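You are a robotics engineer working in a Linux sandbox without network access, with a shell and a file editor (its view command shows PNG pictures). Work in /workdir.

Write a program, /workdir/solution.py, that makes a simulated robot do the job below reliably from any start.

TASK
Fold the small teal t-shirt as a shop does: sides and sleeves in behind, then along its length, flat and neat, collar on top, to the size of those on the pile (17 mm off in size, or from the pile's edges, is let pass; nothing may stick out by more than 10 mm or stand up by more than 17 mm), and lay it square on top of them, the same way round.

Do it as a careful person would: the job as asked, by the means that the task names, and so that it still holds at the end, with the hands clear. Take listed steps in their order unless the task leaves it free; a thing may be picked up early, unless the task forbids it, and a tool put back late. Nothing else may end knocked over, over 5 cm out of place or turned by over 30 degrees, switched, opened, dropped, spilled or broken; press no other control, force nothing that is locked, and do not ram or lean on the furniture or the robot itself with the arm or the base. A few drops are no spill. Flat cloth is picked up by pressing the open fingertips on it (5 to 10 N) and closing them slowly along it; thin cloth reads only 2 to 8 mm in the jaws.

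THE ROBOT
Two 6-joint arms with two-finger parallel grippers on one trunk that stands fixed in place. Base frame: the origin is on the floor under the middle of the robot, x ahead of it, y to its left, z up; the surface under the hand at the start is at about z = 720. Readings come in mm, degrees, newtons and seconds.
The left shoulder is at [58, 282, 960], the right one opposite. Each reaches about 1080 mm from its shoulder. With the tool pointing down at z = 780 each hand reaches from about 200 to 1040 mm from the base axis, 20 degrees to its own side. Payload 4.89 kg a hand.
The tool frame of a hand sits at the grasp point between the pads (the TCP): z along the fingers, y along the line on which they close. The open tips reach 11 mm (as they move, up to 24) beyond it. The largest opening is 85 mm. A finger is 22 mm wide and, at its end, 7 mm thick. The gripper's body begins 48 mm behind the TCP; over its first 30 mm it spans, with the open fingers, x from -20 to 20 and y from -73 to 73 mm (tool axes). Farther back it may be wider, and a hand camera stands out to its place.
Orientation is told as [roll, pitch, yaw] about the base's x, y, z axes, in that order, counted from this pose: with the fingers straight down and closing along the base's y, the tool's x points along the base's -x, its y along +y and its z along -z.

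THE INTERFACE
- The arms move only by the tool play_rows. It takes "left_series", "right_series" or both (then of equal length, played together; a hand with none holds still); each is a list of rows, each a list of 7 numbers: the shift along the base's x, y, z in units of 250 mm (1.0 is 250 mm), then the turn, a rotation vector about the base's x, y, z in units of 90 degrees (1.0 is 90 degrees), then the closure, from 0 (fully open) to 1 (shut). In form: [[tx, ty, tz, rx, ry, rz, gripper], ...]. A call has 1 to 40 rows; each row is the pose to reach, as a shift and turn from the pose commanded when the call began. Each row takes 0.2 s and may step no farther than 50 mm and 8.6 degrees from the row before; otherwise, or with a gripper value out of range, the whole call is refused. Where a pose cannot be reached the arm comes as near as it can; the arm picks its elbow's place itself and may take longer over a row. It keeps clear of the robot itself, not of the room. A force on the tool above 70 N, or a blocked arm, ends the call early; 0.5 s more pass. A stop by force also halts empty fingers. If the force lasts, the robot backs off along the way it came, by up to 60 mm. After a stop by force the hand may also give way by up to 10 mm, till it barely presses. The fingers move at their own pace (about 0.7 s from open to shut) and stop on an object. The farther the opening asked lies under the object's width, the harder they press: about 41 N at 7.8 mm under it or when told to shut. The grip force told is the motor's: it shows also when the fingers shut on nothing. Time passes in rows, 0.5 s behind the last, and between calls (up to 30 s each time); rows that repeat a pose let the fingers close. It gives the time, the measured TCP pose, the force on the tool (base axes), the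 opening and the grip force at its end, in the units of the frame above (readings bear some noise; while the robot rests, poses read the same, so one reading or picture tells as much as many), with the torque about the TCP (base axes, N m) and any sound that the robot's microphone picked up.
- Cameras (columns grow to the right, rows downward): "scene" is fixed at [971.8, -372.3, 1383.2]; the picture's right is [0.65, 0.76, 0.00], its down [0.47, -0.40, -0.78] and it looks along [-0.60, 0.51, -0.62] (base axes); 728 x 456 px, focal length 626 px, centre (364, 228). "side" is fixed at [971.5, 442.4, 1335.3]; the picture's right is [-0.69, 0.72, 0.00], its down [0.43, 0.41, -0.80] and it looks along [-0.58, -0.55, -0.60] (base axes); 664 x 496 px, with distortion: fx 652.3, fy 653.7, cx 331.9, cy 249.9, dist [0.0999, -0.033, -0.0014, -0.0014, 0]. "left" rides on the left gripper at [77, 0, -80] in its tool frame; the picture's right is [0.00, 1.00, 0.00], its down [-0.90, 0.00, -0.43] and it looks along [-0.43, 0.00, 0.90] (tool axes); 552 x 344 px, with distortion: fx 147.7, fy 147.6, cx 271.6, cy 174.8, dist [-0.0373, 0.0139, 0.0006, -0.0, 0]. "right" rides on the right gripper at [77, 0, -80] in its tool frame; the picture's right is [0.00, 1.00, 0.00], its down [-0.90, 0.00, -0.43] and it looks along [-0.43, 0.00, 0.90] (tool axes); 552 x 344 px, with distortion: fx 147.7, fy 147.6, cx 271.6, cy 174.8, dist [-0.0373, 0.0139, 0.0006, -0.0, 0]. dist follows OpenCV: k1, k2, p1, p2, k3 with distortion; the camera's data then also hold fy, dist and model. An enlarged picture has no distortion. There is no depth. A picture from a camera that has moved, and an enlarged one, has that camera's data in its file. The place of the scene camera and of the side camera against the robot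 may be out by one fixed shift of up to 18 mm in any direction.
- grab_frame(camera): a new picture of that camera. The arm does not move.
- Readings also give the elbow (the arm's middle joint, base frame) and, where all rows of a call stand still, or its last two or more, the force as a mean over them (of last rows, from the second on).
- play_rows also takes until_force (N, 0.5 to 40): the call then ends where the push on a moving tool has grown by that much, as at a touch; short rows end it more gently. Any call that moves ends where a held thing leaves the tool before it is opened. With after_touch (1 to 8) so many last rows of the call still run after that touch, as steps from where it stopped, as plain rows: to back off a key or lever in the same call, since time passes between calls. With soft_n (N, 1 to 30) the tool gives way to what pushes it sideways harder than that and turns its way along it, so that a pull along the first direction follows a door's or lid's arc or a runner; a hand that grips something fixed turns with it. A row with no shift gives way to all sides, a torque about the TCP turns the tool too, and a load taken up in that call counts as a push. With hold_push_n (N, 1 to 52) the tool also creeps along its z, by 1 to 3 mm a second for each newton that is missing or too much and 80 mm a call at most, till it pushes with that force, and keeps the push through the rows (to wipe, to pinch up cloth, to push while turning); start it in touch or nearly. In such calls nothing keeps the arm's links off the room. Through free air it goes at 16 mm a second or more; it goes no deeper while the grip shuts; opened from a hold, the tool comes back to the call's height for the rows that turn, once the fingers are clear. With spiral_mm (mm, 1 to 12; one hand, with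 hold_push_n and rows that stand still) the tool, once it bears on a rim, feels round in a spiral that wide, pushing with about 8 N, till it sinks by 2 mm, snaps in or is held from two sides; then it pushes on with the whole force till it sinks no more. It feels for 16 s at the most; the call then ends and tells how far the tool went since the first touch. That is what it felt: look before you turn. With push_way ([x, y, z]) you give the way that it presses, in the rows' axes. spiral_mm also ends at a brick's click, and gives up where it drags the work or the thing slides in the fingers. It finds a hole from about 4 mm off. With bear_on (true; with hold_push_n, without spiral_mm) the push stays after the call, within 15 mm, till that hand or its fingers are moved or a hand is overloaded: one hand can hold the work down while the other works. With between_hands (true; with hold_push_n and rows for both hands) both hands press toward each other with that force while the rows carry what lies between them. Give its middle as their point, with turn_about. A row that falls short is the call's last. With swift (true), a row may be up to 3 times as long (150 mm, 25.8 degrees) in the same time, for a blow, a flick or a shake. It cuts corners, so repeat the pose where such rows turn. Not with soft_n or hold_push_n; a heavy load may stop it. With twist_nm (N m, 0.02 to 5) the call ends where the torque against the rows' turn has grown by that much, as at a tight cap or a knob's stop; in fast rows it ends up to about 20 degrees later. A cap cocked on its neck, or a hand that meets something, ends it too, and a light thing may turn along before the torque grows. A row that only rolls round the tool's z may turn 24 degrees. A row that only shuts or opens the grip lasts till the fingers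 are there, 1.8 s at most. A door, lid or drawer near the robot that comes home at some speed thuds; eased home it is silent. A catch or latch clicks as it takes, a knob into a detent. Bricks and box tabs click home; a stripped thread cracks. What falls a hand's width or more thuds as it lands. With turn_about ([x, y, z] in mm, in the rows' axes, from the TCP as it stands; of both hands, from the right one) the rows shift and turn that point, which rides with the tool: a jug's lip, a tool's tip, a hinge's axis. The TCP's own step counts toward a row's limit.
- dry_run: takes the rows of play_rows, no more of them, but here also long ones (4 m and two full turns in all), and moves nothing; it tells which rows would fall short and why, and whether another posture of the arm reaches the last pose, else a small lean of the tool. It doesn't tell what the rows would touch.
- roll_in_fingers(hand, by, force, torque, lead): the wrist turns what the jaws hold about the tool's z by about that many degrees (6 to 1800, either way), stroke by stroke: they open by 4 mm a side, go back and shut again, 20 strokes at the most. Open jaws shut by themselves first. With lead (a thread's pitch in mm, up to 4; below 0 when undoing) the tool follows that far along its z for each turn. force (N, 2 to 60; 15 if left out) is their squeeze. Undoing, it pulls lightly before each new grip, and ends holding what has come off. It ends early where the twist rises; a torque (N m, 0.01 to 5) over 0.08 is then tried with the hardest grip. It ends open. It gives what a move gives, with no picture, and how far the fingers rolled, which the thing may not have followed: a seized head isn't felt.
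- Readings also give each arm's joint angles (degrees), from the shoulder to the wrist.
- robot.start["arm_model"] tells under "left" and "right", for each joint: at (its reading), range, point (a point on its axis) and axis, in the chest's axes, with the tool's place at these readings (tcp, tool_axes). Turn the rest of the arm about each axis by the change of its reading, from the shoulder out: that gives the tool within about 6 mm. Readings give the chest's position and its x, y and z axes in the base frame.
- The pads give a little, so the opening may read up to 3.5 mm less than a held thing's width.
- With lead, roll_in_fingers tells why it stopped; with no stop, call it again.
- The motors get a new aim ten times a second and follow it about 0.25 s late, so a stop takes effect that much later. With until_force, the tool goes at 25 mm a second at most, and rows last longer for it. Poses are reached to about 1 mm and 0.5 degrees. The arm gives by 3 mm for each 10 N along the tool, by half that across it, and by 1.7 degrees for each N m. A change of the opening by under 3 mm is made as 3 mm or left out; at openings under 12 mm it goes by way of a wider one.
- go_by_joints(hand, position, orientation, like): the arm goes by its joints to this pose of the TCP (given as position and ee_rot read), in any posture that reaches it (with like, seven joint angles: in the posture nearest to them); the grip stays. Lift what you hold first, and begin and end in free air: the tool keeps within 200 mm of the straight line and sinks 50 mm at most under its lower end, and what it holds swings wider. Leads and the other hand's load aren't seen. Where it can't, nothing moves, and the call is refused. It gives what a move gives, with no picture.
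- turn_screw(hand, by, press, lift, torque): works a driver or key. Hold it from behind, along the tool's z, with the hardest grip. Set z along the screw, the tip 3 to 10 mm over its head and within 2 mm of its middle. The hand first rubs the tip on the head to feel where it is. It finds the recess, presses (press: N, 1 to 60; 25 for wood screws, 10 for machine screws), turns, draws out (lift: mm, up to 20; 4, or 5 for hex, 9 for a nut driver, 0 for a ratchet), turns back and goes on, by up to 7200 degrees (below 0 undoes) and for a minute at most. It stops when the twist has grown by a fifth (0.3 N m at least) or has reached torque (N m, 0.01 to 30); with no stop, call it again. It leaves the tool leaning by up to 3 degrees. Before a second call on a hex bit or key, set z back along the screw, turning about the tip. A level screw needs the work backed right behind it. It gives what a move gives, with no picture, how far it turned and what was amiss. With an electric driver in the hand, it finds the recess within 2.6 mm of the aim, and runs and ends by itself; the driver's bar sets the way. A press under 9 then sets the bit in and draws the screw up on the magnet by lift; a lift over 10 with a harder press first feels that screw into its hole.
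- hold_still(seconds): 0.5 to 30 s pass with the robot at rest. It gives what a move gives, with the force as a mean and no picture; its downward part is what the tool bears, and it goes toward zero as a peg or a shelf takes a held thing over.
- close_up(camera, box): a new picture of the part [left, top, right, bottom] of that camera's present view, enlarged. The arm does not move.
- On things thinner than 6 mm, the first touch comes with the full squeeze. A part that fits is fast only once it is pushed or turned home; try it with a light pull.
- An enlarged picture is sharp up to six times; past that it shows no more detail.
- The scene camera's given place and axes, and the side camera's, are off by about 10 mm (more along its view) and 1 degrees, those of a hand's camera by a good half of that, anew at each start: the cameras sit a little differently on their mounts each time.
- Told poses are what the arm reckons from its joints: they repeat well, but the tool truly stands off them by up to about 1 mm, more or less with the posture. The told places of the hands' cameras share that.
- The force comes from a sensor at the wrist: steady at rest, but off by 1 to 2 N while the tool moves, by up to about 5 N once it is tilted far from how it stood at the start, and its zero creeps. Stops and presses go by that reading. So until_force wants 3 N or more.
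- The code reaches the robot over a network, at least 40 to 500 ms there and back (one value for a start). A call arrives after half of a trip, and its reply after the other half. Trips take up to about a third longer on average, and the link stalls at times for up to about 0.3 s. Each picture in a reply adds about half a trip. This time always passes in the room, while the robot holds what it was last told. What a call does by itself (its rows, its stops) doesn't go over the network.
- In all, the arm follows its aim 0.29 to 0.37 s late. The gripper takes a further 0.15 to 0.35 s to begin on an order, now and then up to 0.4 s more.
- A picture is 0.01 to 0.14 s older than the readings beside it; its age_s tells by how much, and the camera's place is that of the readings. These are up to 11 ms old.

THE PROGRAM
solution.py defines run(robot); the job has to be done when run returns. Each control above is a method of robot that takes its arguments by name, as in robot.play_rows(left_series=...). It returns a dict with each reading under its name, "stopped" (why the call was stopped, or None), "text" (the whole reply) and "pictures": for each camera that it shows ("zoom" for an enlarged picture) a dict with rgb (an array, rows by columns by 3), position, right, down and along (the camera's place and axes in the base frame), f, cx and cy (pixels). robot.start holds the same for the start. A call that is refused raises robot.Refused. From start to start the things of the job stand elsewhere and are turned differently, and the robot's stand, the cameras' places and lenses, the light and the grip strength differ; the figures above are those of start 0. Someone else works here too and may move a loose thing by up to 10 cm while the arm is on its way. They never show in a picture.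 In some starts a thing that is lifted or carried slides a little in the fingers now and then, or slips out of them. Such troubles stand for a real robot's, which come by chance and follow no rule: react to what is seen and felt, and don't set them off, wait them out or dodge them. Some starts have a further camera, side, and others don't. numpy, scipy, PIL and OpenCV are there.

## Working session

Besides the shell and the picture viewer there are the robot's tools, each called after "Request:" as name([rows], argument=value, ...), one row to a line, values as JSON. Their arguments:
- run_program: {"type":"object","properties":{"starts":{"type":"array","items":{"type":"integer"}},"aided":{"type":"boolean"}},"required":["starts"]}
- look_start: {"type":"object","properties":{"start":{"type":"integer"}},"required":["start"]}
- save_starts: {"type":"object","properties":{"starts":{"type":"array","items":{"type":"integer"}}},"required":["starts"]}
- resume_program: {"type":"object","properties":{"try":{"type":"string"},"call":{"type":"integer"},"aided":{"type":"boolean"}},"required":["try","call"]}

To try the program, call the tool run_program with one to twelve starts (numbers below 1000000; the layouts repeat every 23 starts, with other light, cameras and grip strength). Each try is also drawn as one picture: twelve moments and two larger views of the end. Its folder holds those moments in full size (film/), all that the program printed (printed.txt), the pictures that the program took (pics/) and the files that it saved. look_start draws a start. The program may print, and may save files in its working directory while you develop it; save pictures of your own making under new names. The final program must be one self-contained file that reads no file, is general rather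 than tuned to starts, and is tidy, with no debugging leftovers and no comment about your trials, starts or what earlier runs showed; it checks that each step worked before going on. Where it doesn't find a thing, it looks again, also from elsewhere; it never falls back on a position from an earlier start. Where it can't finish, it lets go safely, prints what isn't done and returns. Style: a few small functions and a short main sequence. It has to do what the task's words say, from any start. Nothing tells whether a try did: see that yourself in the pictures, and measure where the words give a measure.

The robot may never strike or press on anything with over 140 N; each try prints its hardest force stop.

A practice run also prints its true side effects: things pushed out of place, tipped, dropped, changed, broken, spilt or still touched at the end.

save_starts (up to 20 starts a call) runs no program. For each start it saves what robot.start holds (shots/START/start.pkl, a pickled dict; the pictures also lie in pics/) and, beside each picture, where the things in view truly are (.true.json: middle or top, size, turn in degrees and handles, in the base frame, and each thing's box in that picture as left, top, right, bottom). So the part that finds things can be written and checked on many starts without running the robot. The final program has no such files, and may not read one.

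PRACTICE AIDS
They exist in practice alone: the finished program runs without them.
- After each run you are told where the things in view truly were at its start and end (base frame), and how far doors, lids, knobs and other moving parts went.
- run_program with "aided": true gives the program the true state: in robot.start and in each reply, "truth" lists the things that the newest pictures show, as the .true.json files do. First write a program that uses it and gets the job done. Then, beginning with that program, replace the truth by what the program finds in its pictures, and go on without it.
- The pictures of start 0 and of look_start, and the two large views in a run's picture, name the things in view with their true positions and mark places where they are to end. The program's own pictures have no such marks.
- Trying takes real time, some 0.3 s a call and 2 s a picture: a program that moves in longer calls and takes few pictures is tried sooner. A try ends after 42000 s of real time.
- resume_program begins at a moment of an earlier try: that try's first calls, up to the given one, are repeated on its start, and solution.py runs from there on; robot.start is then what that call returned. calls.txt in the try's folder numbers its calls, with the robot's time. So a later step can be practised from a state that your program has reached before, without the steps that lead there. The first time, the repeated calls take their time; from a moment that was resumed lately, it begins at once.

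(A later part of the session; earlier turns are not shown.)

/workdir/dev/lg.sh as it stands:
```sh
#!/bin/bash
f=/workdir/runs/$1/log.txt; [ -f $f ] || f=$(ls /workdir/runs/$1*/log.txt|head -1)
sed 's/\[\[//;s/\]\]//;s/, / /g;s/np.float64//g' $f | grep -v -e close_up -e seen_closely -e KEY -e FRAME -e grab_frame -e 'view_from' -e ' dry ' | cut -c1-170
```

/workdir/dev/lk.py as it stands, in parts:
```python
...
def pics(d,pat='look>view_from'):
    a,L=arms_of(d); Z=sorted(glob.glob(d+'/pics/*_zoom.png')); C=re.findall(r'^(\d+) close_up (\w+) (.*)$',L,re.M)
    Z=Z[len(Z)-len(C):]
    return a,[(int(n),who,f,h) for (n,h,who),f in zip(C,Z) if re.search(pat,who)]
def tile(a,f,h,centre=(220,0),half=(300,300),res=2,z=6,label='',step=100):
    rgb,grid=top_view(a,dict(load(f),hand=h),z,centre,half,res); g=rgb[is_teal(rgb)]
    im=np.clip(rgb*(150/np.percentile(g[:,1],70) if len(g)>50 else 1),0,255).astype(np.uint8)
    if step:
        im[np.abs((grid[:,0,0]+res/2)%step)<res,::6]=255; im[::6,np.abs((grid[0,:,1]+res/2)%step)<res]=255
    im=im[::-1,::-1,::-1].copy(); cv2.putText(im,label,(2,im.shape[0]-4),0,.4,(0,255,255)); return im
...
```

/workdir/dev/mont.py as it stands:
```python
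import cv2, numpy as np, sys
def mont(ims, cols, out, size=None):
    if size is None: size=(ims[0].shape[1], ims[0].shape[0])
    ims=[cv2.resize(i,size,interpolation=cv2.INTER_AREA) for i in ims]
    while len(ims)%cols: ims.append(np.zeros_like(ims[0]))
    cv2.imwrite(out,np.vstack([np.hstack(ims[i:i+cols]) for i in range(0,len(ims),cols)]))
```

```bash
cd /workdir/dev; python3 lk.py 025 -2 1.5 4 105 133 156 53 78 80 82 52; cp v.png v1.png; python3 end.py 025 105 133 156 53 78 80 82 52 73 84 112 >/dev/null; for s in 105 133 156 80 52; do echo == $s; ./lg.sh 025_start$s | sed -n '/fold_length>let_go/,/stack>let_go/p' | grep -v -e slide_pile | cut -c1-150; done
```

```text
== 105
111 [5686s t=241.8] fold>fold_length>let_go l[-20 -43 96 -75 35 -9] F[0.3 -2.5 0.6] w28.0 r[-22 -146 96 45 35 9] F[-0.5 -0.8 0.1] w28.0  
      T -19 -64 -27] [-19 -111 -14] [64 -43 18] [95 -153 15 neck [-13 -90 -13] open 0.25 top 762.0
      T -20 -64 -26] [-19 -111 -14] [64 -43 18] [95 -153 15 neck [-13 -90 -13] open 0.25 top 762.0
   = look_at_pile Box(centre=([ 224.77 -412.64]) axis=([0.85 0.53]) length=(229.5340326744378) width=(190.41178615201977))
   = hold -22 45 9 -30 66 0
   = packet Box(centre=array([ 71.5 -95. ]) axis=array([1. 0.]) length=(211.0) width=(170.0)) Box(centre=array([ 224.77408224 -412.6412221 ]) axis=arr
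   = hold -22 45 9 -30 66 0
116 [5759s t=257.1] stack>stack>lift_packet>pinch>approach l[164 -34 109 -90 -9 -30] F[-0.2 0.3 -0.3] w41.2 r[164 -168 109 90 -9 -22] F[0.1 0.3 0.6] w
117 [5798s t=259.0] stack>lift_packet>pinch>touch_down l[165 -35 3 -90 -9 -30] F[-1.2 -1.1 8.9] w41.6 r[165 -167 3 90 -9 -22] F[-0.4 -0.1 9.5] w41.2  
      T -21 -64 -25] [-19 -111 -12] [65 -44 18] [96 -154 13 neck [-13 -90 -12] open 0.25 top 752.0
   = touch_down {'left': 9.200000000000001 'right': 8.9}
118 [5908s t=261.3] stack>stack>lift_packet>pinch l[165 -35 15 -90 -9 -30] F[0.0 -1.3 -0.1] w6.0 r[165 -168 16 90 -9 -22] F[-0.2 1.8 0.7] w4.8  
      T -19 -61 -8] [-10 -110 1] [80 -43 18] [107 -154 13 neck [-5 -87 0] open 0.23 top 760.0
119 [6039s t=264.5] stack>stack>lift_packet l[101 -35 323 -90 0 -30] F[-0.4 -1.9 0.1] w6.0 r[101 -168 322 90 0 -22] F[0.1 1.3 0.3] w4.8  
      T 88 -38 137] [88 -118 143] [88 -45 211] [102 -156 243 neck [116 -83 135] open 0.08 top 1066.0
120 [6359s t=272.3] stack>stack l[120 -398 83 -70 37 -21] F[1.4 -3.3 1.4] w5.6 r[190 -512 83 110 44 -9] F[-0.2 -0.1 0.9] w4.4  
      T 267 -294 67] [315 -382 71] [230 -351 76] [260 -455 76 neck [301 -340 64] open 0.26 top 824.0
123 [6466s t=275.5] stack>stack>let_go l[91 -416 152 -70 34 -27] F[-0.1 -2.9 1.0] w25.6 r[161 -530 153 110 41 -15] F[0.5 -1.2 0.5] w26.4  
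== 133
111 [6033s t=256.0] fold>fold_length>let_go l[-80 46 97 -29 14 -36] F[0.4 1.4 1.2] w28.3 r[-68 -56 96 92 14 -17] F[-0.8 -0.4 -0.8] w28.1  
      T -33 50 -82] [-29 -22 -38] [-14 -21 11] [-9 -33 3 neck [-3 -16 -67] open 0.21 top 759.0
      T -35 50 -81] [-29 -22 -38] [-14 -21 11] [-9 -33 3 neck [-4 -17 -67] open 0.21 top 759.0
   = look_at_pile Box(centre=([ 279.35 -348.54]) axis=([1.   0.03]) length=(226.69077667075086) width=(182.21752346970737))
   = hold 5 3 0 -26 78 58
   = look_at_pile Box(centre=([ 246.13 -329.28]) axis=([1.   0.03]) length=(225.20544969606055) width=(184.1650697053172))
   = packet Box(centre=array([29.5336222 -2.9880093]) axis=array([0.9997476  0.02246625]) length=(192.80056115729735) width=(178.0903716386735)) Box(c
   = hold 5 3 0 -26 78 18
123 [6162s t=289.2] stack>stack>lift_packet>pinch>approach l[111 72 110 -89 -9 -26] F[0.7 1.4 1.9] w40.8 r[113 -63 106 91 -9 5] F[-0.2 -0.1 -0.4] w41.
124 [6193s t=291.1] stack>lift_packet>pinch>touch_down l[112 72 3 -88 -9 -26] F[-0.6 1.8 11.2] w41.1 r[115 -64 1 91 -9 5] F[0.4 -0.9 13.3] w42.4  
      T -39 51 -79] [-31 -24 -35] [-11 -21 13] [-7 -34 4 neck [-7 -17 -66] open 0.22 top 754.0
   = touch_down {'left': 9.299999999999999 'right': 13.700000000000001}
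125 [6291s t=293.8] stack>stack>lift_packet>pinch l[111 72 16 -89 -9 -26] F[-0.1 0.8 1.6] w0.0 r[113 -64 13 91 -9 5] F[-0.1 0.4 -0.4] w6.5  
      T -33 55 -67] [-25 -24 -23] [1 -21 19] [3 -34 9 neck [-11 -17 -56] open 0.22 top 761.0
126 [6345s t=295.7] stack>stack>lift_packet>pinch>approach l[111 72 110 -89 -9 -26] F[0.1 1.3 1.9] w41.1  
      T -31 54 -67] [-25 -24 -23] [1 -21 18] [3 -34 9 neck [-9 -17 -56] open 0.22 top 762.0
127 [6400s t=297.5] stack>lift_packet>pinch>touch_down l[109 71 3 -89 -9 -26] F[-1.5 0.6 9.4] w46.8  
      T -35 56 -65] [-25 -24 -23] [1 -21 19] [3 -34 9 neck [-13 -16 -56] open 0.22 top 762.0
   = touch_down {'left': 7.5}
128 [6487s t=300.2] stack>stack>lift_packet>pinch l[108 72 16 -89 -9 -26] F[-0.3 1.2 1.2] w6.0  
      T -32 75 -52] [-24 -9 -20] [5 -12 20] [5 -24 9 neck [-16 0 -50] open 0.21 top 762.0
129 [6578s t=303.3] stack>stack>lift_packet l[56 71 321 -89 0 -26] F[0.5 1.2 1.0] w6.0 r[59 -66 321 91 0 5] F[0.8 0.8 -0.1] w6.5  
      T 26 88 138] [42 -12 154] [46 -11 200] [70 -18 197 neck [53 9 135] open 0.09 top 1070.0
130 [6807s t=312.4] stack>stack l[200 -260 89 -88 0 -26] F[0.3 0.9 2.0] w5.2 r[201 -394 86 92 -3 5] F[0.1 0.3 0.0] w6.5  
      T 333 -229 64] [309 -356 67] [276 -340 66] [307 -338 81 neck [355 -316 65] open 0.24 top 835.0
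131 [6849s t=313.7] stack>stack l[172 -260 83 -87 -7 -26] F[0.7 0.5 2.8] w5.2 r[173 -396 80 91 -9 5] F[0.4 0.5 -0.1] w6.5  
      T 319 -223 64] [305 -360 69] [273 -338 67] [295 -333 84 neck [343 -311 65] open 0.25 top 829.0
134 [6929s t=316.7] stack>stack>let_go l[145 -261 95 -87 -13 -26] F[0.1 1.2 2.4] w26.5 r[144 -397 105 91 -16 5] F[-1.2 0.4 -0.6] w26.5  ['left hand ou
== 156
108 [5761s t=239.9] fold>fold_length>let_go l[-69 35 96 -29 21 -38] F[-0.3 1.2 1.7] w28.3 r[-56 -62 96 91 20 -20] F[0.6 -0.3 0.2] w28.1  
      T -25 8 -57] [-25 -43 -50] [0 -57 20] [22 -53 6 neck [-12 -27 -48] open 0.23 top 758.0
      T -23 8 -57] [-20 -44 -50] [0 -57 20] [22 -53 6 neck [-12 -27 -48] open 0.22 top 758.0
   = look_at_pile Box(centre=([ 282.72 -352.66]) axis=([1.   0.04]) length=(226.57611238849765) width=(186.2682560664502))
   = hold 2 3 0 -26 78 59
   = look_at_pile Box(centre=([ 248.44 -332.09]) axis=([1.   0.04]) length=(228.31322047489783) width=(186.2682376700148))
   = packet Box(centre=array([ 39.90149686 -12.17624685]) axis=array([0.99987586 0.0157567 ]) length=(200.26723126394677) width=(176.10443921048136)) 
   = hold 5 3 0 -26 78 20
120 [5908s t=271.6] stack>stack>lift_packet>pinch>approach l[125 61 108 -89 -9 -26] F[0.1 0.5 1.4] w41.2 r[126 -74 106 91 -9 5] F[-0.2 -0.6 -0.5] w41.
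121 [5942s t=273.4] stack>lift_packet>pinch>touch_down l[127 61 3 -89 -8 -26] F[-0.1 1.2 11.6] w42.0 r[128 -74 2 91 -9 5] F[-0.3 -2.0 14.6] w42.4  
      T -24 8 -55] [-24 -45 -47] [3 -58 21] [22 -54 6 neck [-14 -28 -46] open 0.23 top 755.0
   = touch_down {'left': 10.2 'right': 15.1}
122 [6028s t=275.4] stack>stack>lift_packet>pinch l[125 62 15 -89 -9 -26] F[-0.3 0.1 1.6] w2.9 r[126 -74 13 91 -9 5] F[0.7 0.1 -0.5] w6.8  
      T -24 17 -43] [-24 -40 -37] [17 -57 23] [34 -52 5 neck [-16 -24 -34] open 0.22 top 757.0
123 [6132s t=278.4] stack>stack>lift_packet l[67 60 324 -89 0 -26] F[-0.1 0.3 0.5] w2.9 r[68 -74 322 91 0 5] F[0.3 0.0 -1.1] w6.8  
      T 22 116 120] [48 -51 129] [58 -57 194] [58 21 147 neck [82 -30 133] open 0.12 top 1064.0
124 [6399s t=287.5] stack>stack l[196 -263 91 -87 0 -26] F[0.1 -0.1 1.6] w2.4 r[200 -399 87 92 -2 5] F[0.1 0.1 0.6] w6.8  
      T 329 -231 30] [326 -380 67] [287 -376 73] [319 -275 71 neck [358 -351 65] open 0.28 top 831.0
125 [6441s t=288.6] stack>stack l[168 -265 84 -86 -7 -27] F[0.1 -0.2 1.3] w2.4 r[172 -399 81 92 -8 5] F[0.5 -0.3 0.0] w6.8  
      T 329 -231 29] [326 -381 69] [284 -376 73] [317 -274 71 neck [348 -357 64] open 0.28 top 824.0
      T 329 -231 29] [326 -381 68] [284 -376 73] [317 -274 71 neck [348 -357 64] open 0.28 top 824.0
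128 [6531s t=291.5] stack>stack>let_go l[143 -266 90 -85 -13 -27] F[0.3 0.5 0.8] w26.4 r[144 -401 106 92 -15 5] F[-0.1 0.0 -1.0] w25.6  ['left hand ou
== 80
109 [5328s t=223.2] fold>fold_length>let_go l[70 59 96 -93 20 -11] F[0.1 0.9 -1.0] w28.3 r[62 -42 96 86 20 7] F[-0.4 -1.3 -0.5] w28.3  
      T 83 3 10] [92 -21 6] [119 -11 22] [133 -31 16 neck [63 8 2] open 0.25 top 757.0
   = look_at_pile Box(centre=([ 329.48 -433.87]) axis=([ 1.   -0.08]) length=(228.23143792593146) width=(184.85889220676677))
   = hold 5 45 0 -29 78 47
   = look_at_pile Box(centre=([ 307.68 -401.31]) axis=([ 1.   -0.07]) length=(227.30075495495748) width=(184.6845138079238))
   = packet Box(centre=array([164.6027843    3.38610924]) axis=array([ 0.99830529 -0.05819409]) length=(219.83901969877076) width=(168.5332989788958))
   = hold 5 45 0 -29 78 7
121 [5443s t=253.3] stack>stack>lift_packet>pinch>approach l[266 69 109 -94 -10 -28] F[-2.2 -0.1 -1.0] w40.2 r[257 -64 106 87 -9 5] F[-0.8 -0.3 0.0] w
122 [5488s t=255.1] stack>lift_packet>pinch>touch_down l[266 69 3 -94 -10 -29] F[-2.2 -1.1 6.6] w41.3 r[258 -64 1 87 -9 5] F[-1.2 -0.3 14.2] w43.0  
      T 85 1 11] [93 -22 6] [121 -13 22] [135 -33 16 neck [64 7 2] open 0.25 top 756.0
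   = touch_down {'left': 7.6 'right': 14.2}
123 [5598s t=257.2] stack>stack>lift_packet>pinch l[265 69 15 -93 -10 -29] F[-2.5 -0.9 -0.8] w5.6 r[257 -64 13 87 -9 5] F[-0.6 -0.2 -0.1] w7.3  
      T 95 -6 9] [103 -29 6] [131 -19 23] [145 -38 16 neck [74 -1 2] open 0.23 top 760.0
124 [5725s t=260.2] stack>stack>lift_packet l[198 73 320 -94 -2 -29] F[-1.6 -0.6 -0.8] w5.6 r[189 -61 317 87 0 5] F[-0.8 0.2 -0.5] w7.3  
      T 169 10 141] [172 -19 144] [168 -22 177] [185 -40 188 neck [195 -5 116] open 0.08 top 1060.0
125 [6053s t=269.1] stack>stack l[226 -325 80 -107 39 -35] F[0.1 0.5 -1.3] w4.5 r[216 -459 77 88 45 2] F[0.1 -0.6 -0.6] w7.3  
      T 400 -397 75] [384 -445 67] [358 -440 73] [364 -446 80 neck [419 -423 64] open 0.26 top 820.0
      T 400 -397 74] [384 -445 67] [358 -440 73] [364 -446 80 neck [419 -423 64] open 0.26 top 820.0
127 [6132s t=271.5] stack>stack>let_go l[192 -323 149 -107 38 -35] F[-0.5 0.9 -1.5] w26.2 r[182 -457 147 88 45 2] F[-0.1 -0.9 -1.4] w25.9  
== 52
124 [5710s t=248.1] fold>fold_length>let_go l[16 41 95 -96 25 -10] F[-1.4 0.0 -0.1] w28.4 r[4 -62 96 83 27 7] F[-1.3 0.9 0.0] w28.1  
      T 36 -10 4] [28 -28 18] [76 -37 10] [77 26 16 neck [24 -13 2] open 0.25 top 761.0
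   = look_at_pile Box(centre=([ 319.3  -352.63]) axis=([ 1.   -0.06]) length=(226.33048767295506) width=(186.50565994540938))
   = hold 5 45 0 -5 66 0
   = packet Box(centre=array([118.32332297 -22.46518279]) axis=array([ 0.99353135 -0.11355819]) length=(217.81006735356374) width=(171.41074894376794)
   = hold 5 45 0 -5 66 0
129 [5756s t=264.1] stack>stack>lift_packet>pinch>approach l[221 30 108 -96 -10 -4] F[-0.1 0.7 0.3] w40.9 r[205 -97 109 83 -8 6] F[-0.6 -0.8 0.9] w40.
130 [5794s t=265.8] stack>lift_packet>pinch>touch_down l[221 30 2 -96 -10 -4] F[-0.5 -1.7 8.8] w40.9 r[206 -98 2 83 -8 6] F[-0.8 -2.0 8.8] w41.2  
      T 38 -10 4] [28 -27 18] [77 -37 10] [79 27 16 neck [24 -12 2] open 0.25 top 754.0
   = touch_down {'left': 8.5 'right': 7.9}
131 [5890s t=267.9] stack>stack>lift_packet>pinch l[221 30 15 -96 -9 -4] F[-0.4 0.2 0.0] w6.3 r[206 -97 15 83 -8 6] F[-1.1 -0.5 0.8] w6.3  
      T 53 -6 4] [41 -30 17] [89 -36 10] [94 29 17 neck [36 -8 2] open 0.23 top 761.0
132 [5992s t=270.8] stack>stack>lift_packet l[155 38 325 -97 -1 -5] F[-0.5 0.2 -0.6] w6.3 r[140 -90 325 83 0 4] F[-0.3 -0.1 0.1] w6.3  
      T 134 -4 151] [118 -46 151] [138 -46 184] [141 22 179 neck [152 -27 128] open 0.08 top 1070.0
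133 [6312s t=279.6] stack>stack l[278 -288 107 -95 42 -8] F[-1.6 0.2 -0.9] w5.9 r[269 -416 108 89 43 3] F[-0.4 2.2 0.7] w5.9  
      T 417 -331 67] [416 -386 64] [390 -386 75] [397 -313 73 neck [444 -364 43] open 0.23 top 847.0
134 [6367s t=280.9] stack>stack l[238 -285 86 -95 44 -8] F[-1.5 0.5 -0.4] w5.9 r[230 -414 86 89 45 3] F[-0.4 1.4 0.4] w5.9  
      T 403 -329 71] [403 -386 64] [372 -386 76] [381 -312 76 neck [428 -369 64] open 0.26 top 825.0
137 [6431s t=283.0] stack>stack>let_go l[204 -283 155 -95 44 -8] F[-1.8 0.8 -0.6] w26.1 r[196 -412 155 89 45 3] F[-0.8 1.6 0.9] w26.1  
```

View /workdir/dev/v1.png

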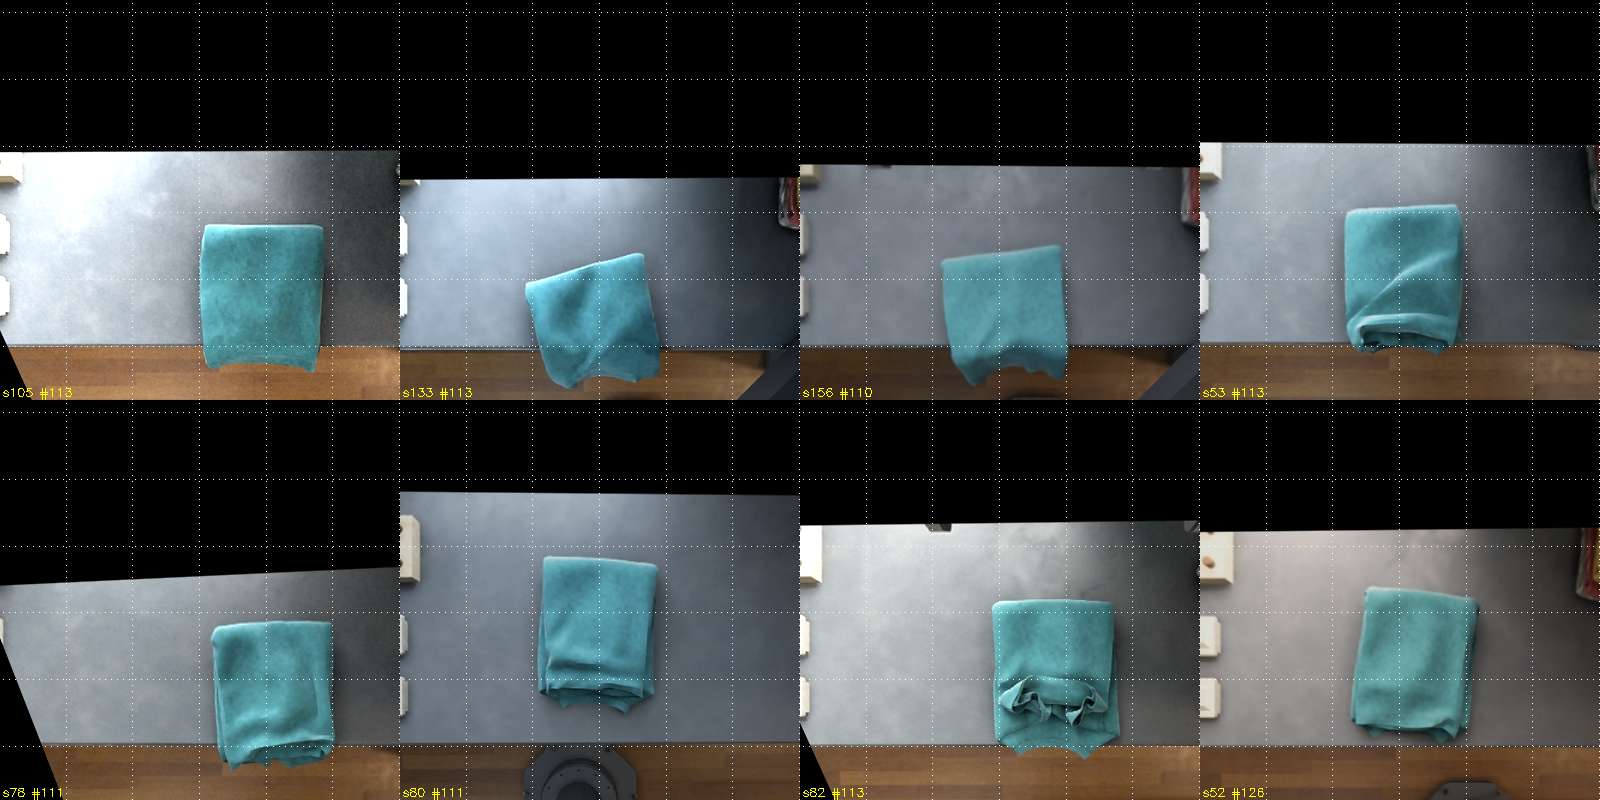

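View /workdir/dev/v.png

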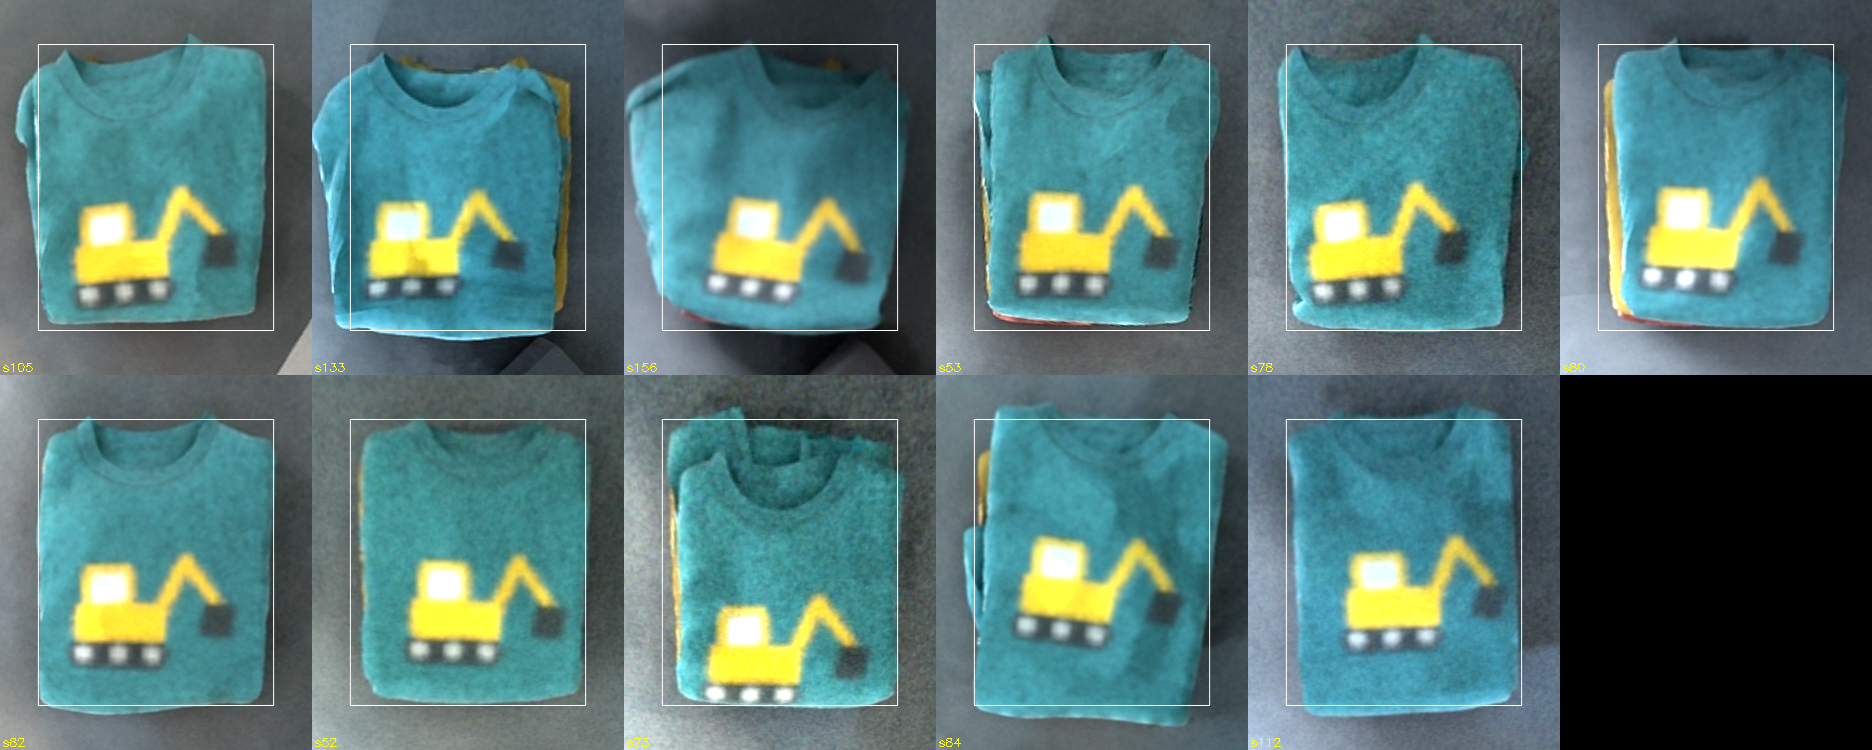

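```bash
cd /workdir/dev; cat > rs.py <<'E'
from lk import *
ims=[]
for d in sys.argv[1:]:
    a,P=pics('../runs/'+d)
    row=[tile(a,p[2],p[3],res=2.4,label=f'{d[-4:]} #{p[0]}') for p in P[:8]]
    ims+=row+[np.zeros((10,10,3),np.uint8)]*(8-len(row))
mont(ims,8,'v.png',(250,250))
E
python3 rs.py 025_start63 024_start59 023_start27 024_start87 024_start110; ./lg.sh 025_start63 | sed -n '/turn_by_hem/,$p' | cut -c1-170 | head -60; ls ../runs/025_start63; head -c 900 ../runs/025_start63/calls.txt
```

```text
44 [2568s t=97.1] fold>spread>turn_by_hem>pinch>approach l[250 386 300 0 0 0] F[0.4 0.1 -0.7] w85.3 r[156 146 110 87 5 0] F[0.0 0.3 0.3] w32.3  
46 [2591s t=99.3] spread>turn_by_hem>pinch>touch_down r[153 146 1 87 5 0] F[0.5 -0.4 4.0] w32.3  
      T 138 -154 3] [151 165 5] [340 219 1] [403 -207 1 neck [295 -26 2] open 0.67 top 743.0
   = touch_down {'right': 3.7}
47 [2648s t=101.3] fold>spread>turn_by_hem>pinch r[153 145 17 87 5 0] F[-0.7 -0.2 0.1] w2.0  
      T 135 -155 3] [154 163 22] [339 223 1] [402 -205 1 neck [291 -23 2] open 0.68 top 747.0
48 [2802s t=106.0] fold>spread>turn_by_hem r[368 -140 120 3 0 15] F[0.6 0.9 0.0] w2.0  
      T 135 -156 4] [386 -142 126] [298 170 19] [402 -205 1 neck [291 -24 2] open 0.4 top 851.0
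      T 135 -156 4] [385 -142 125] [298 170 19] [402 -205 1 neck [291 -24 2] open 0.4 top 850.0
51 [3018s t=112.0] fold>spread>turn_by_hem>pinch>approach l[139 -143 110 87 5 -15] F[0.9 0.5 -0.8] w32.1  
53 [3106s t=114.2] spread>turn_by_hem>pinch>touch_down l[138 -144 2 87 5 -15] F[0.2 0.4 4.4] w32.1  
      T 136 -155 3] [385 -142 125] [298 170 19] [402 -205 1 neck [291 -24 2] open 0.4 top 850.0
   = touch_down {'left': 5.2}
54 [3189s t=116.3] fold>spread>turn_by_hem>pinch l[138 -144 17 87 5 -15] F[0.5 0.1 -0.4] w1.5  
      T 136 -154 18] [385 -142 125] [304 170 20] [390 -210 1 neck [285 -25 2] open 0.4 top 850.0
55 [3308s t=119.5] fold>spread>turn_by_hem l[149 -115 261 11 0 -12] F[0.4 0.3 -0.3] w0.0 r[355 -170 261 -15 0 13] F[1.1 -0.6 -0.2] w2.0 stopped in row 12 (left hand): the
      T 225 -133 9] [372 -176 265] [337 58 9] [290 -256 1 neck [249 -41 2] open 0.31 top 992.0
PRINT Beginning anew: the shirt slipped from the fingers
56 [3402s t=122.0] fold>withdraw l[96 28 90 11 0 -13] F[0.3 0.1 -0.5] w0.0 r[303 -28 90 -15 0 13] F[0.2 0.4 -0.7] w2.0  
      T 224 -90 2] [320 -34 95] [337 59 10] [290 -256 1 neck [249 -41 2] open 0.34 top 822.0
57 [3465s t=123.9] fold>withdraw l[96 28 90 11 0 -13] F[0.2 0.5 -0.2] w40.0 r[303 -28 90 -15 0 13] F[0.6 0.2 -0.4] w40.0  
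      T 224 -90 2] [336 -62 71] [337 59 10] [290 -256 1 neck [249 -41 2] open 0.34 top 803.0
58 [3496s t=127.0] fold>withdraw l[250 385 300 0 0 0] F[0.0 0.4 -0.3] w85.3 r[250 -385 300 0 0 0] F[0.7 0.1 0.6] w85.3  
      T 224 -90 2] [336 -61 71] [337 59 10] [290 -256 1 neck [249 -41 2] open 0.34 top 803.0
   = hem_place (390 0)
63 [3535s t=139.3] spread>open_up>take_heap>pinch>approach l[354 59 108 -101 -2 -8] F[0.4 0.7 0.0] w45.2 r[296 -256 109 79 2 8] F[0.4 0.2 0.0] w45.6  
64 [3580s t=141.2] open_up>take_heap>pinch>touch_down l[354 58 1 -101 -2 -8] F[0.8 -0.8 3.9] w45.6 r[296 -255 5 79 0 8] F[2.3 5.9 14.2] w46.3  
      T 224 -90 2] [336 -60 71] [337 59 2] [291 -256 1 neck [249 -41 2] open 0.34 top 803.0
   = touch_down {'left': 3.9 'right': 14.2}
65 [4034s t=148.1] fold>spread>open_up>take_heap>pinch l[354 59 16 -101 -2 -8] F[0.6 0.0 -0.4] w5.2 r[296 -256 16 79 2 8] F[0.7 0.0 -0.5] w7.6  
      T 224 -91 2] [339 -60 69] [348 50 10] [296 -257 18 neck [252 -40 2] open 0.32 top 801.0
66 [4206s t=151.6] spread>open_up>hang_and_lay l[-1 160 449 -90 0 0] F[0.2 -0.2 -0.7] w5.2 r[-1 -160 449 90 0 0] F[0.4 0.0 0.1] w7.6  
      T -36 -146 189] [-84 132 207] [-4 152 440] [0 -161 451 neck [-2 48 353] open 0.2 top 1196.0
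67 [4361s t=155.0] fold>spread>open_up>hang_and_lay l[0 191 449 -90 0 0] F[0.4 -2.2 -0.6] w5.2 r[0 -191 450 90 0 0] F[-0.5 2.9 -0.1] w7.6 stopped in row 13 (right hand): 
      T -14 -151 191] [1 142 193] [-6 180 442] [1 -191 451 neck [-6 46 396] open 0.15 top 1196.0
      T -17 -151 191] [0 142 193] [-6 180 442] [1 -191 451 neck [-5 46 396] open 0.15 top 1196.0
69 [4612s t=160.1] spread>open_up>hang_and_lay l[400 188 9 -90 -15 0] F[-0.1 -1.6 -0.3] w5.2 r[400 -188 8 90 -15 0] F[0.0 1.6 0.2] w7.1  
      T 129 -173 10] [106 108 2] [392 178 4] [400 -189 9 neck [343 46 2] open 0.64 top 753.0
70 [4710s t=162.4] fold>spread>open_up>let_go l[434 189 79 -90 -15 0] F[0.0 0.0 -0.8] w44.0  
      T 127 -174 9] [109 108 2] [392 170 7] [401 -189 9 neck [342 40 2] open 0.64 top 756.0
      T 127 -174 9] [109 108 2] [392 170 7] [400 -189 9 neck [342 40 2] open 0.64 top 756.0
73 [5001s t=169.8] fold>spread>open_up>pinch>approach l[215 124 109 0 0 0] F[0.2 0.1 -0.5] w40.5  
75 [5075s t=172.0] spread>open_up>pinch>touch_down l[217 124 1 0 0 0] F[-0.3 0.1 4.1] w40.7  
      T 127 -174 9] [110 108 2] [392 170 7] [400 -189 9 neck [342 40 2] open 0.64 top 756.0
   = touch_down {'left': 4.6}
76 [5159s t=174.1] fold>spread>open_up>pinch l[216 124 16 0 0 0] F[0.4 -0.2 -0.4] w3.6  
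      T 125 -155 10] [119 125 2] [392 170 7] [400 -189 9 neck [341 40 2] open 0.62 top 757.0
77 [5358s t=178.9] open_up>lay_out>hang_and_lay l[0 185 451 -90 0 0] F[-0.1 -0.6 -0.9] w3.2 r[0 -185 450 90 -1 0] F[0.1 1.0 -0.5] w7.1  
      T -16 4 241] [4 244 384] [16 150 228] [1 -186 451 neck [-6 -65 271] open 0.15 top 1196.0
78 [5446s t=181.3] fold>spread>open_up>lay_out>hang_and_lay l[0 202 451 -90 0 0] F[0.2 -2.3 -1.0] w3.2 r[1 -202 450 90 -1 0] F[0.9 3.6 -0.5] w7.1 stopped in row 8 (right 
      T -12 10 263] [4 256 380] [22 144 233] [1 -202 451 neck [-1 -65 280] open 0.15 top 1195.0
      T -10 11 263] [5 255 380] [23 145 233] [1 -202 451 neck [-3 -65 280] open 0.15 top 1195.0
80 [5649s t=186.6] open_up>lay_out>hang_and_lay l[400 199 8 -90 -15 0] F[-0.3 -2.4 0.8] w3.2 r[399 -199 8 90 -15 0] F[-0.9 2.6 0.2] w7.1  
      T 207 3 16] [338 260 2] [181 167 8] [400 -199 8 neck [225 -74 2] open 0.54 top 752.0
81 [5716s t=189.1] fold>spread>open_up>lay_out>let_go l[434 199 158 -90 -15 0] F[0.5 0.0 -1.5] w32.3 r[433 -200 157 90 -15 0] F[-0.5 -0.5 0.3] w32.3  
      T 210 4 17] [343 273 2] [180 168 8] [423 -177 1 neck [228 -74 2] open 0.57 top 752.0
PRINT Not done: the hem does not lie open
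84 [5741s t=199.0] _run_code>withdraw l[250 385 300 0 0 0] F[-0.2 0.3 -0.6] w85.3 r[250 -386 300 0 0 0] F[-0.4 0.2 0.4] w85.3  
calls.txt
film
film.png
log.txt
pics
printed.txt
solution.py
1 2.2 s play_rows
2 2.4 s close_up
3 2.7 s close_up
4 5.8 s play_rows
5 6.0 s close_up
6 6.3 s close_up
7 9.7 s play_rows
8 9.9 s close_up
9 10.1 s close_up
10 13.1 s play_rows
11 13.3 s close_up
12 13.6 s close_up
13 22.5 s play_rows
14 22.7 s close_up
15 25.2 s play_rows
16 25.4 s close_up
17 28.7 s play_rows
18 28.9 s close_up
19 32.1 s play_rows
20 32.3 s close_up
21 37.3 s play_rows
22 39.2 s play_rows
23 40.2 s play_rows
24 41.3 s play_rows
25 44.8 s play_rows
26 48.3 s play_rows
27 51.6 s play_rows
28 51.8 s dry_run
29 56.9 s play_rows
30 59.2 s play_rows
31 63.3 s play_rows
32 63.5 s close_up
33 66.3 s play_rows
34 66.4 s close_up
35 68.4 s play_rows
36 70.5 s play_rows
37 75.3 s play_rows
38 78.5 s play_rows
39 78.7 s dry_run
40 83.7 s play_rows
41 86.3 s play_rows
42 92.8 s play_rows
43 93.0 s close_up
44 97.1 s play_rows
45 97.3 s close_up
46 99.3 s play_rows
47 101.3 s play_r
```

View /workdir/dev/v.png

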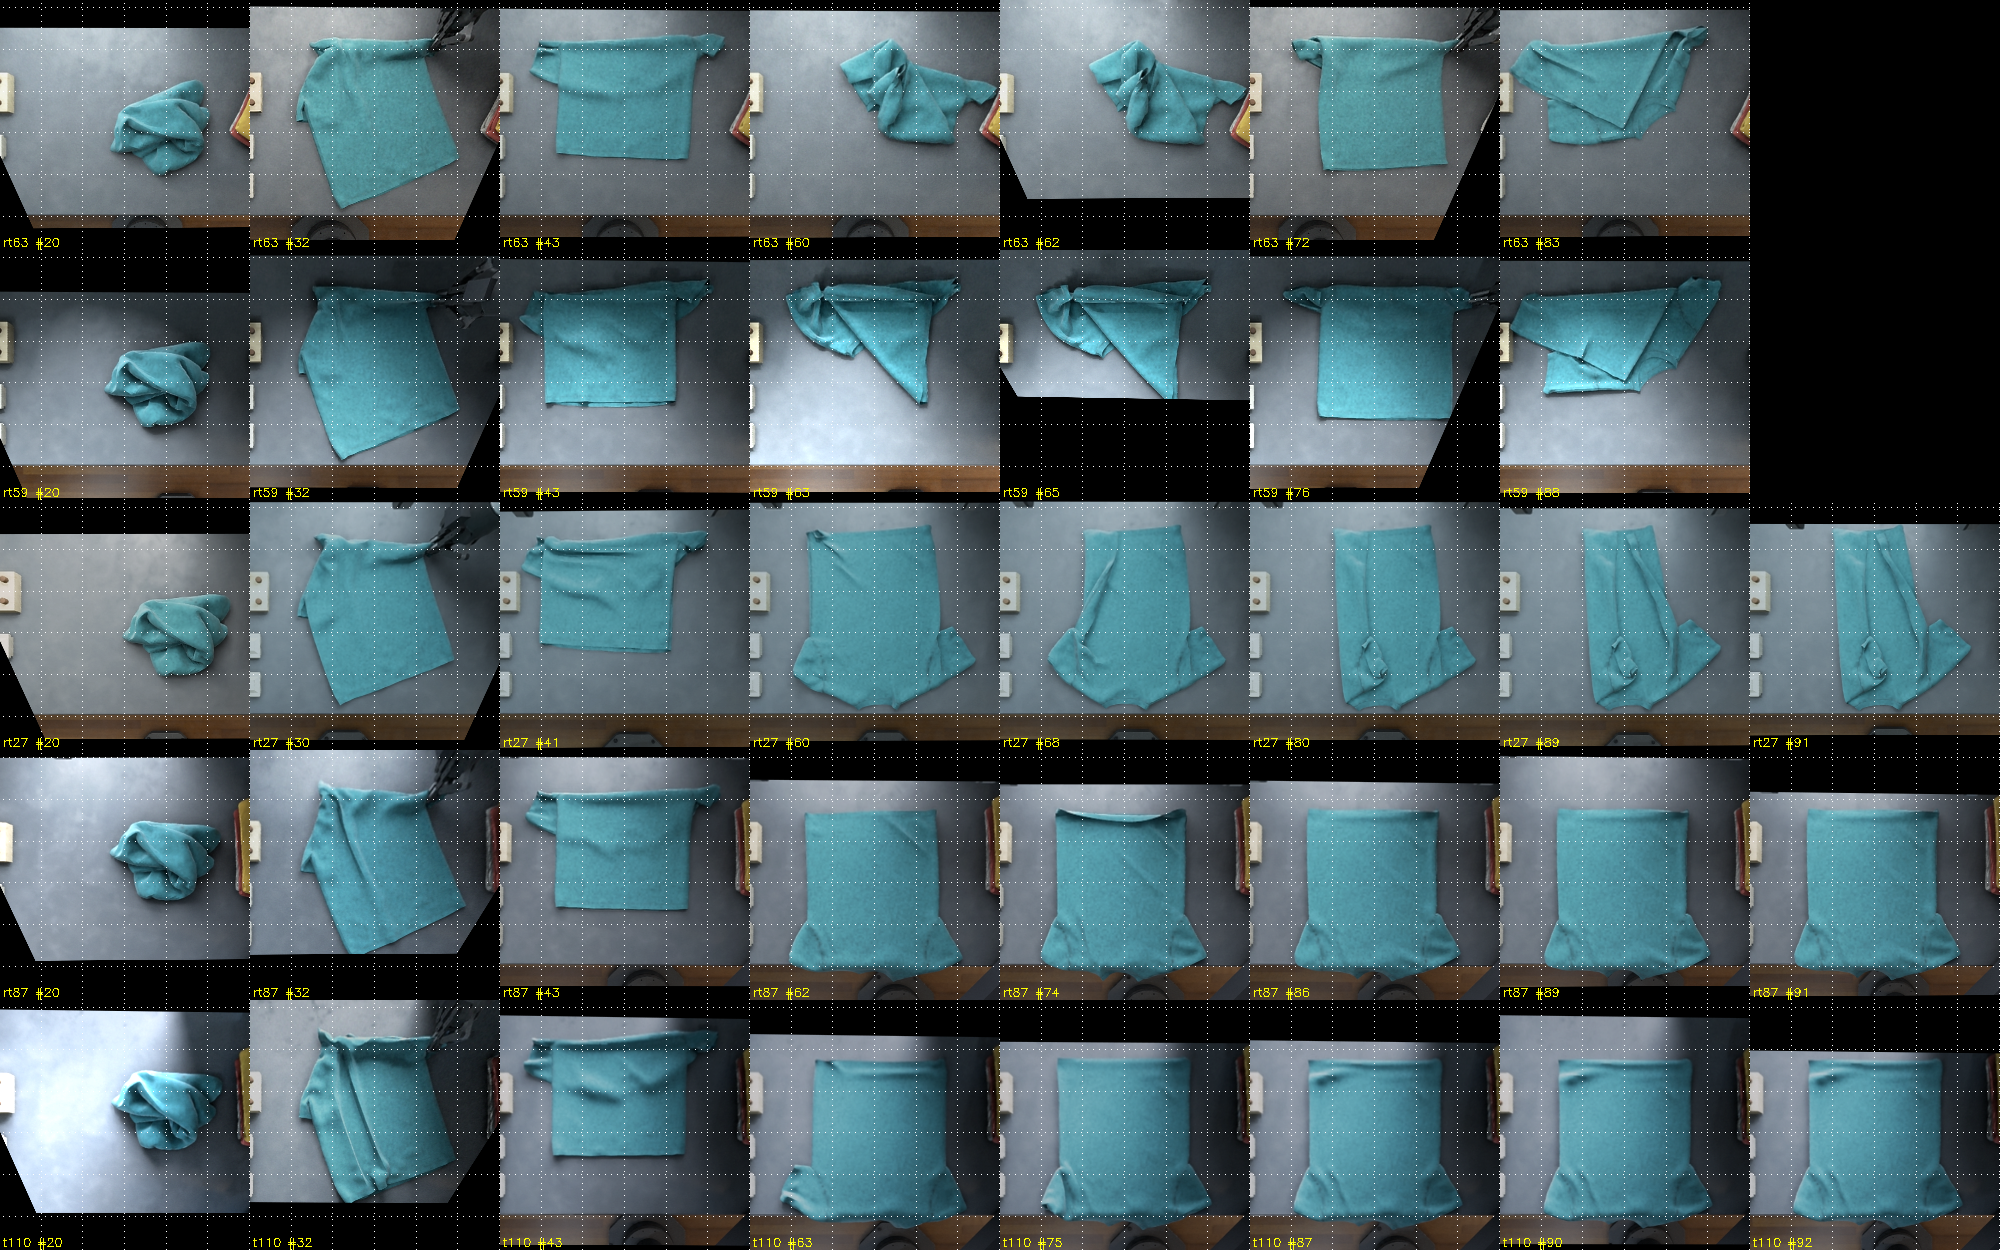

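```bash
cd /workdir/dev; for r in 023 024 025; do for d in ../runs/${r}_start*; do echo -n "$(basename $d) "; grep -E "(turn_by_hem|lay_by_hem)(>pinch|>lay_out>hang_and_lay)? [lr]" $d/log.txt | sed -E 's/.*(turn_by|lay_by)_hem(>pinch|>lay_out>hang_and_lay)? /\1\2 /; s/F\[[^]]*\] //g; s/([lr])\[[^]]*\] /\1/g; s/>lay_out>hang_and_lay/H/; s/turn_by>pinch/P/; s/turn_by/t/; s/lay_by>pinch/LP/; s/stopped.*//' | tr -s ' ' | tr '\n' '|' | cut -c1-190; echo; done; done | grep -v '^$'
```

```text
023_start24 P rw31.5 |P rw2.1 |t rw2.1 |P lw32.4 |P lw2.3 |t lw2.3 rw2.1 |tH lw2.3 rw2.1 |
023_start25 P rw32.0 |P rw2.0 |t rw2.0 |P lw32.0 |P lw2.9 |t lw2.3 rw1.6 |tH lw2.3 rw1.6 |
023_start27 P rw31.9 |P rw2.8 |t rw2.5 |P lw31.9 |P lw2.8 |t lw2.5 rw2.5 |tH lw2.5 rw2.5 |
023_start29 P rw32.4 |P rw2.3 |t rw2.3 |P lw32.0 |P lw2.3 |t lw2.3 rw2.3 |tH lw2.3 rw2.3 |
023_start36 P rw32.4 |P rw3.2 |t rw3.2 |P lw31.6 |P lw2.4 |t lw2.4 rw2.8 |tH lw2.4 rw2.8 |
023_start39 P rw32.4 |P rw2.7 |t rw2.4 |P lw32.4 |P lw1.9 |t lw1.9 rw2.4 |tH lw1.9 rw2.4 |
023_start40 P rw32.3 |P rw3.0 |t rw2.7 |P lw31.5 |P lw2.3 |t lw2.3 rw2.7 |tH lw2.3 rw2.7 |
023_start41 P rw32.0 |P rw2.8 |t rw2.8 |P lw32.0 |P lw1.6 |t lw1.6 rw2.4 |tH lw1.6 rw2.4 |LP lw32.5 rw32.5 |LP lw3.2 rw2.4 |lay_byH lw2.8 rw2.4 |
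023_start42 P lw32.5 |P lw2.5 |t lw2.5 |P rw32.5 |P rw2.8 |t lw2.0 rw2.8 |tH lw2.0 rw2.8 |
023_start45 P rw31.7 |P rw2.2 |t rw2.2 |P lw32.4 |P lw2.5 |t lw2.5 rw2.2 |tH lw2.5 rw2.2 |
023_start64 P rw31.5 |P rw2.1 |t rw2.1 |P lw31.8 |P lw2.8 |t lw2.4 rw1.8 |tH lw2.4 rw1.8 |
023_start66 P rw31.7 |P rw3.3 |t rw3.3 |P lw31.9 |P lw2.4 |t lw2.0 rw2.9 |tH lw2.0 rw2.9 |
024_start110 P rw2.4 |t rw2.4 |P lw2.9 |t lw2.4 rw2.4 |tH lw2.4 rw2.4 |tH lw2.4 rw2.4 |tH lw2.4 rw2.4 |LP lw2.0 rw2.9 |lay_byH lw1.5 rw2.9 |lay_byH lw1.5 rw2.9 |lay_byH lw1.5 rw2.9 |LP lw1.5 rw2.9 |lay_b
024_start47 P rw2.4 |t rw2.4 |P lw2.8 |t lw2.4 rw2.4 |tH lw2.4 rw2.4 |tH lw2.4 rw2.0 |tH lw2.4 rw2.0 |
024_start48 P rw2.5 |t rw2.5 |P lw2.5 |t lw1.9 rw2.5 |tH lw1.9 rw2.5 |tH lw1.9 rw2.5 |tH lw1.9 rw2.5 |
024_start50 P rw2.6 |t rw2.6 |P lw2.9 |t lw2.6 rw2.6 |tH lw2.6 rw2.6 |tH lw2.6 rw2.6 |tH lw2.6 rw2.6 |
024_start54 P rw2.9 |t rw2.3 |P lw2.9 |t lw2.3 rw2.3 |tH lw2.3 rw2.3 |tH lw2.3 rw2.3 |tH lw2.3 rw2.3 |
024_start55 
024_start57 P rw2.0 |t rw1.5 |P lw2.4 |t lw2.4 rw1.5 |tH lw2.4 rw1.5 |tH lw2.4 rw1.5 |tH lw2.4 rw1.5 |
024_start59 P rw2.3 |t rw2.3 |P rw2.3 |t rw2.3 ['right hand out of reach, approached as far as the arm can: row 17 (row 17: joint 3 at its end (1 is at the shoulder); short by 5.0 mm and 1.0 degrees)']|
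024_start61 P rw3.2 |t rw2.6 |P lw1.9 |t lw1.9 rw2.6 |tH lw1.9 rw2.6 |tH lw1.9 rw2.6 |tH lw1.9 rw2.6 |
024_start65 P rw1.6 |t rw1.6 |P lw2.5 |t lw2.5 rw1.6 |tH lw2.5 rw1.6 |tH lw2.5 rw1.6 |tH lw2.5 rw1.6 |
024_start87 P rw1.9 |t rw1.9 |P lw1.9 |t lw1.9 rw1.7 |tH lw1.9 rw1.7 |tH lw1.9 rw1.7 |tH lw1.9 rw1.7 |LP lw2.4 rw2.4 |lay_byH lw1.9 rw2.4 |lay_byH lw1.9 rw2.4 |lay_byH lw1.9 rw2.4 |LP lw2.4 rw2.4 |lay_b
024_start89 P rw3.1 |t rw2.9 |P lw1.9 |t lw1.9 rw2.9 |tH lw1.9 rw2.9 |tH lw1.9 rw2.9 |tH lw1.9 rw2.9 |
025_start105 P lw2.4 |t lw2.4 |P rw2.4 |t lw2.4 rw2.4 |tH lw2.4 rw2.4 |tH lw2.4 rw2.4 |tH lw2.4 rw2.4 |
025_start112 P lw2.5 |t lw2.5 |P rw3.1 |t lw2.5 rw3.1 |tH lw2.5 rw3.1 |tH lw2.5 rw3.1 |tH lw2.5 rw3.1 |
025_start133 P rw2.1 |t rw2.1 |P lw2.3 |t lw2.1 rw1.6 |tH lw2.1 rw1.6 |tH lw2.1 rw1.6 |tH lw2.1 rw1.6 |
025_start156 P rw2.4 |t rw1.9 |P lw1.9 |t lw1.6 rw1.9 |tH lw1.6 rw1.9 |tH lw1.6 rw1.9 |tH lw1.6 rw1.9 |
025_start52 P lw2.0 |t lw2.0 |P rw2.3 |t lw2.0 rw2.3 |tH lw2.0 rw2.3 |tH lw2.0 rw2.3 |tH lw2.0 rw2.3 |LP lw2.6 rw2.0 |lay_byH lw2.6 rw2.0 |lay_byH lw2.6 rw2.0 |lay_byH lw2.6 rw2.0 |
025_start53 P lw2.4 |t lw2.8 |P rw2.4 |t lw2.4 rw2.4 |tH lw2.4 rw2.4 |tH lw2.4 rw2.4 |tH lw2.4 rw2.4 |
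025_start63 P rw2.0 |t rw2.0 |P lw1.5 |t lw0.0 rw2.0 |
025_start73 P lw2.4 |t lw2.0 |P rw2.4 |t lw2.0 rw2.4 |tH lw2.0 rw2.4 |tH lw2.0 rw2.4 |tH lw1.5 rw2.4 |
025_start78 P lw2.2 |t lw2.2 |P rw1.9 |t lw2.2 rw1.9 |tH lw2.2 rw1.9 |tH lw2.2 rw1.9 |tH lw2.2 rw1.9 |
025_start80 P rw2.4 |t rw2.1 |P lw2.1 |t lw2.1 rw2.1 |tH lw2.1 rw2.1 |tH lw2.1 rw2.1 |tH lw2.1 rw2.1 |
025_start82 P lw2.1 |t lw2.1 |P rw3.8 |t lw2.1 rw3.5 |tH lw2.1 rw3.1 |tH lw2.1 rw3.1 |tH lw2.1 rw2.8 |
025_start84 P lw1.6 |t lw1.6 |P rw2.4 |t lw1.6 rw2.4 |tH lw1.6 rw2.4 |tH lw1.6 rw2.4 |tH lw1.6 rw1.9 |
```

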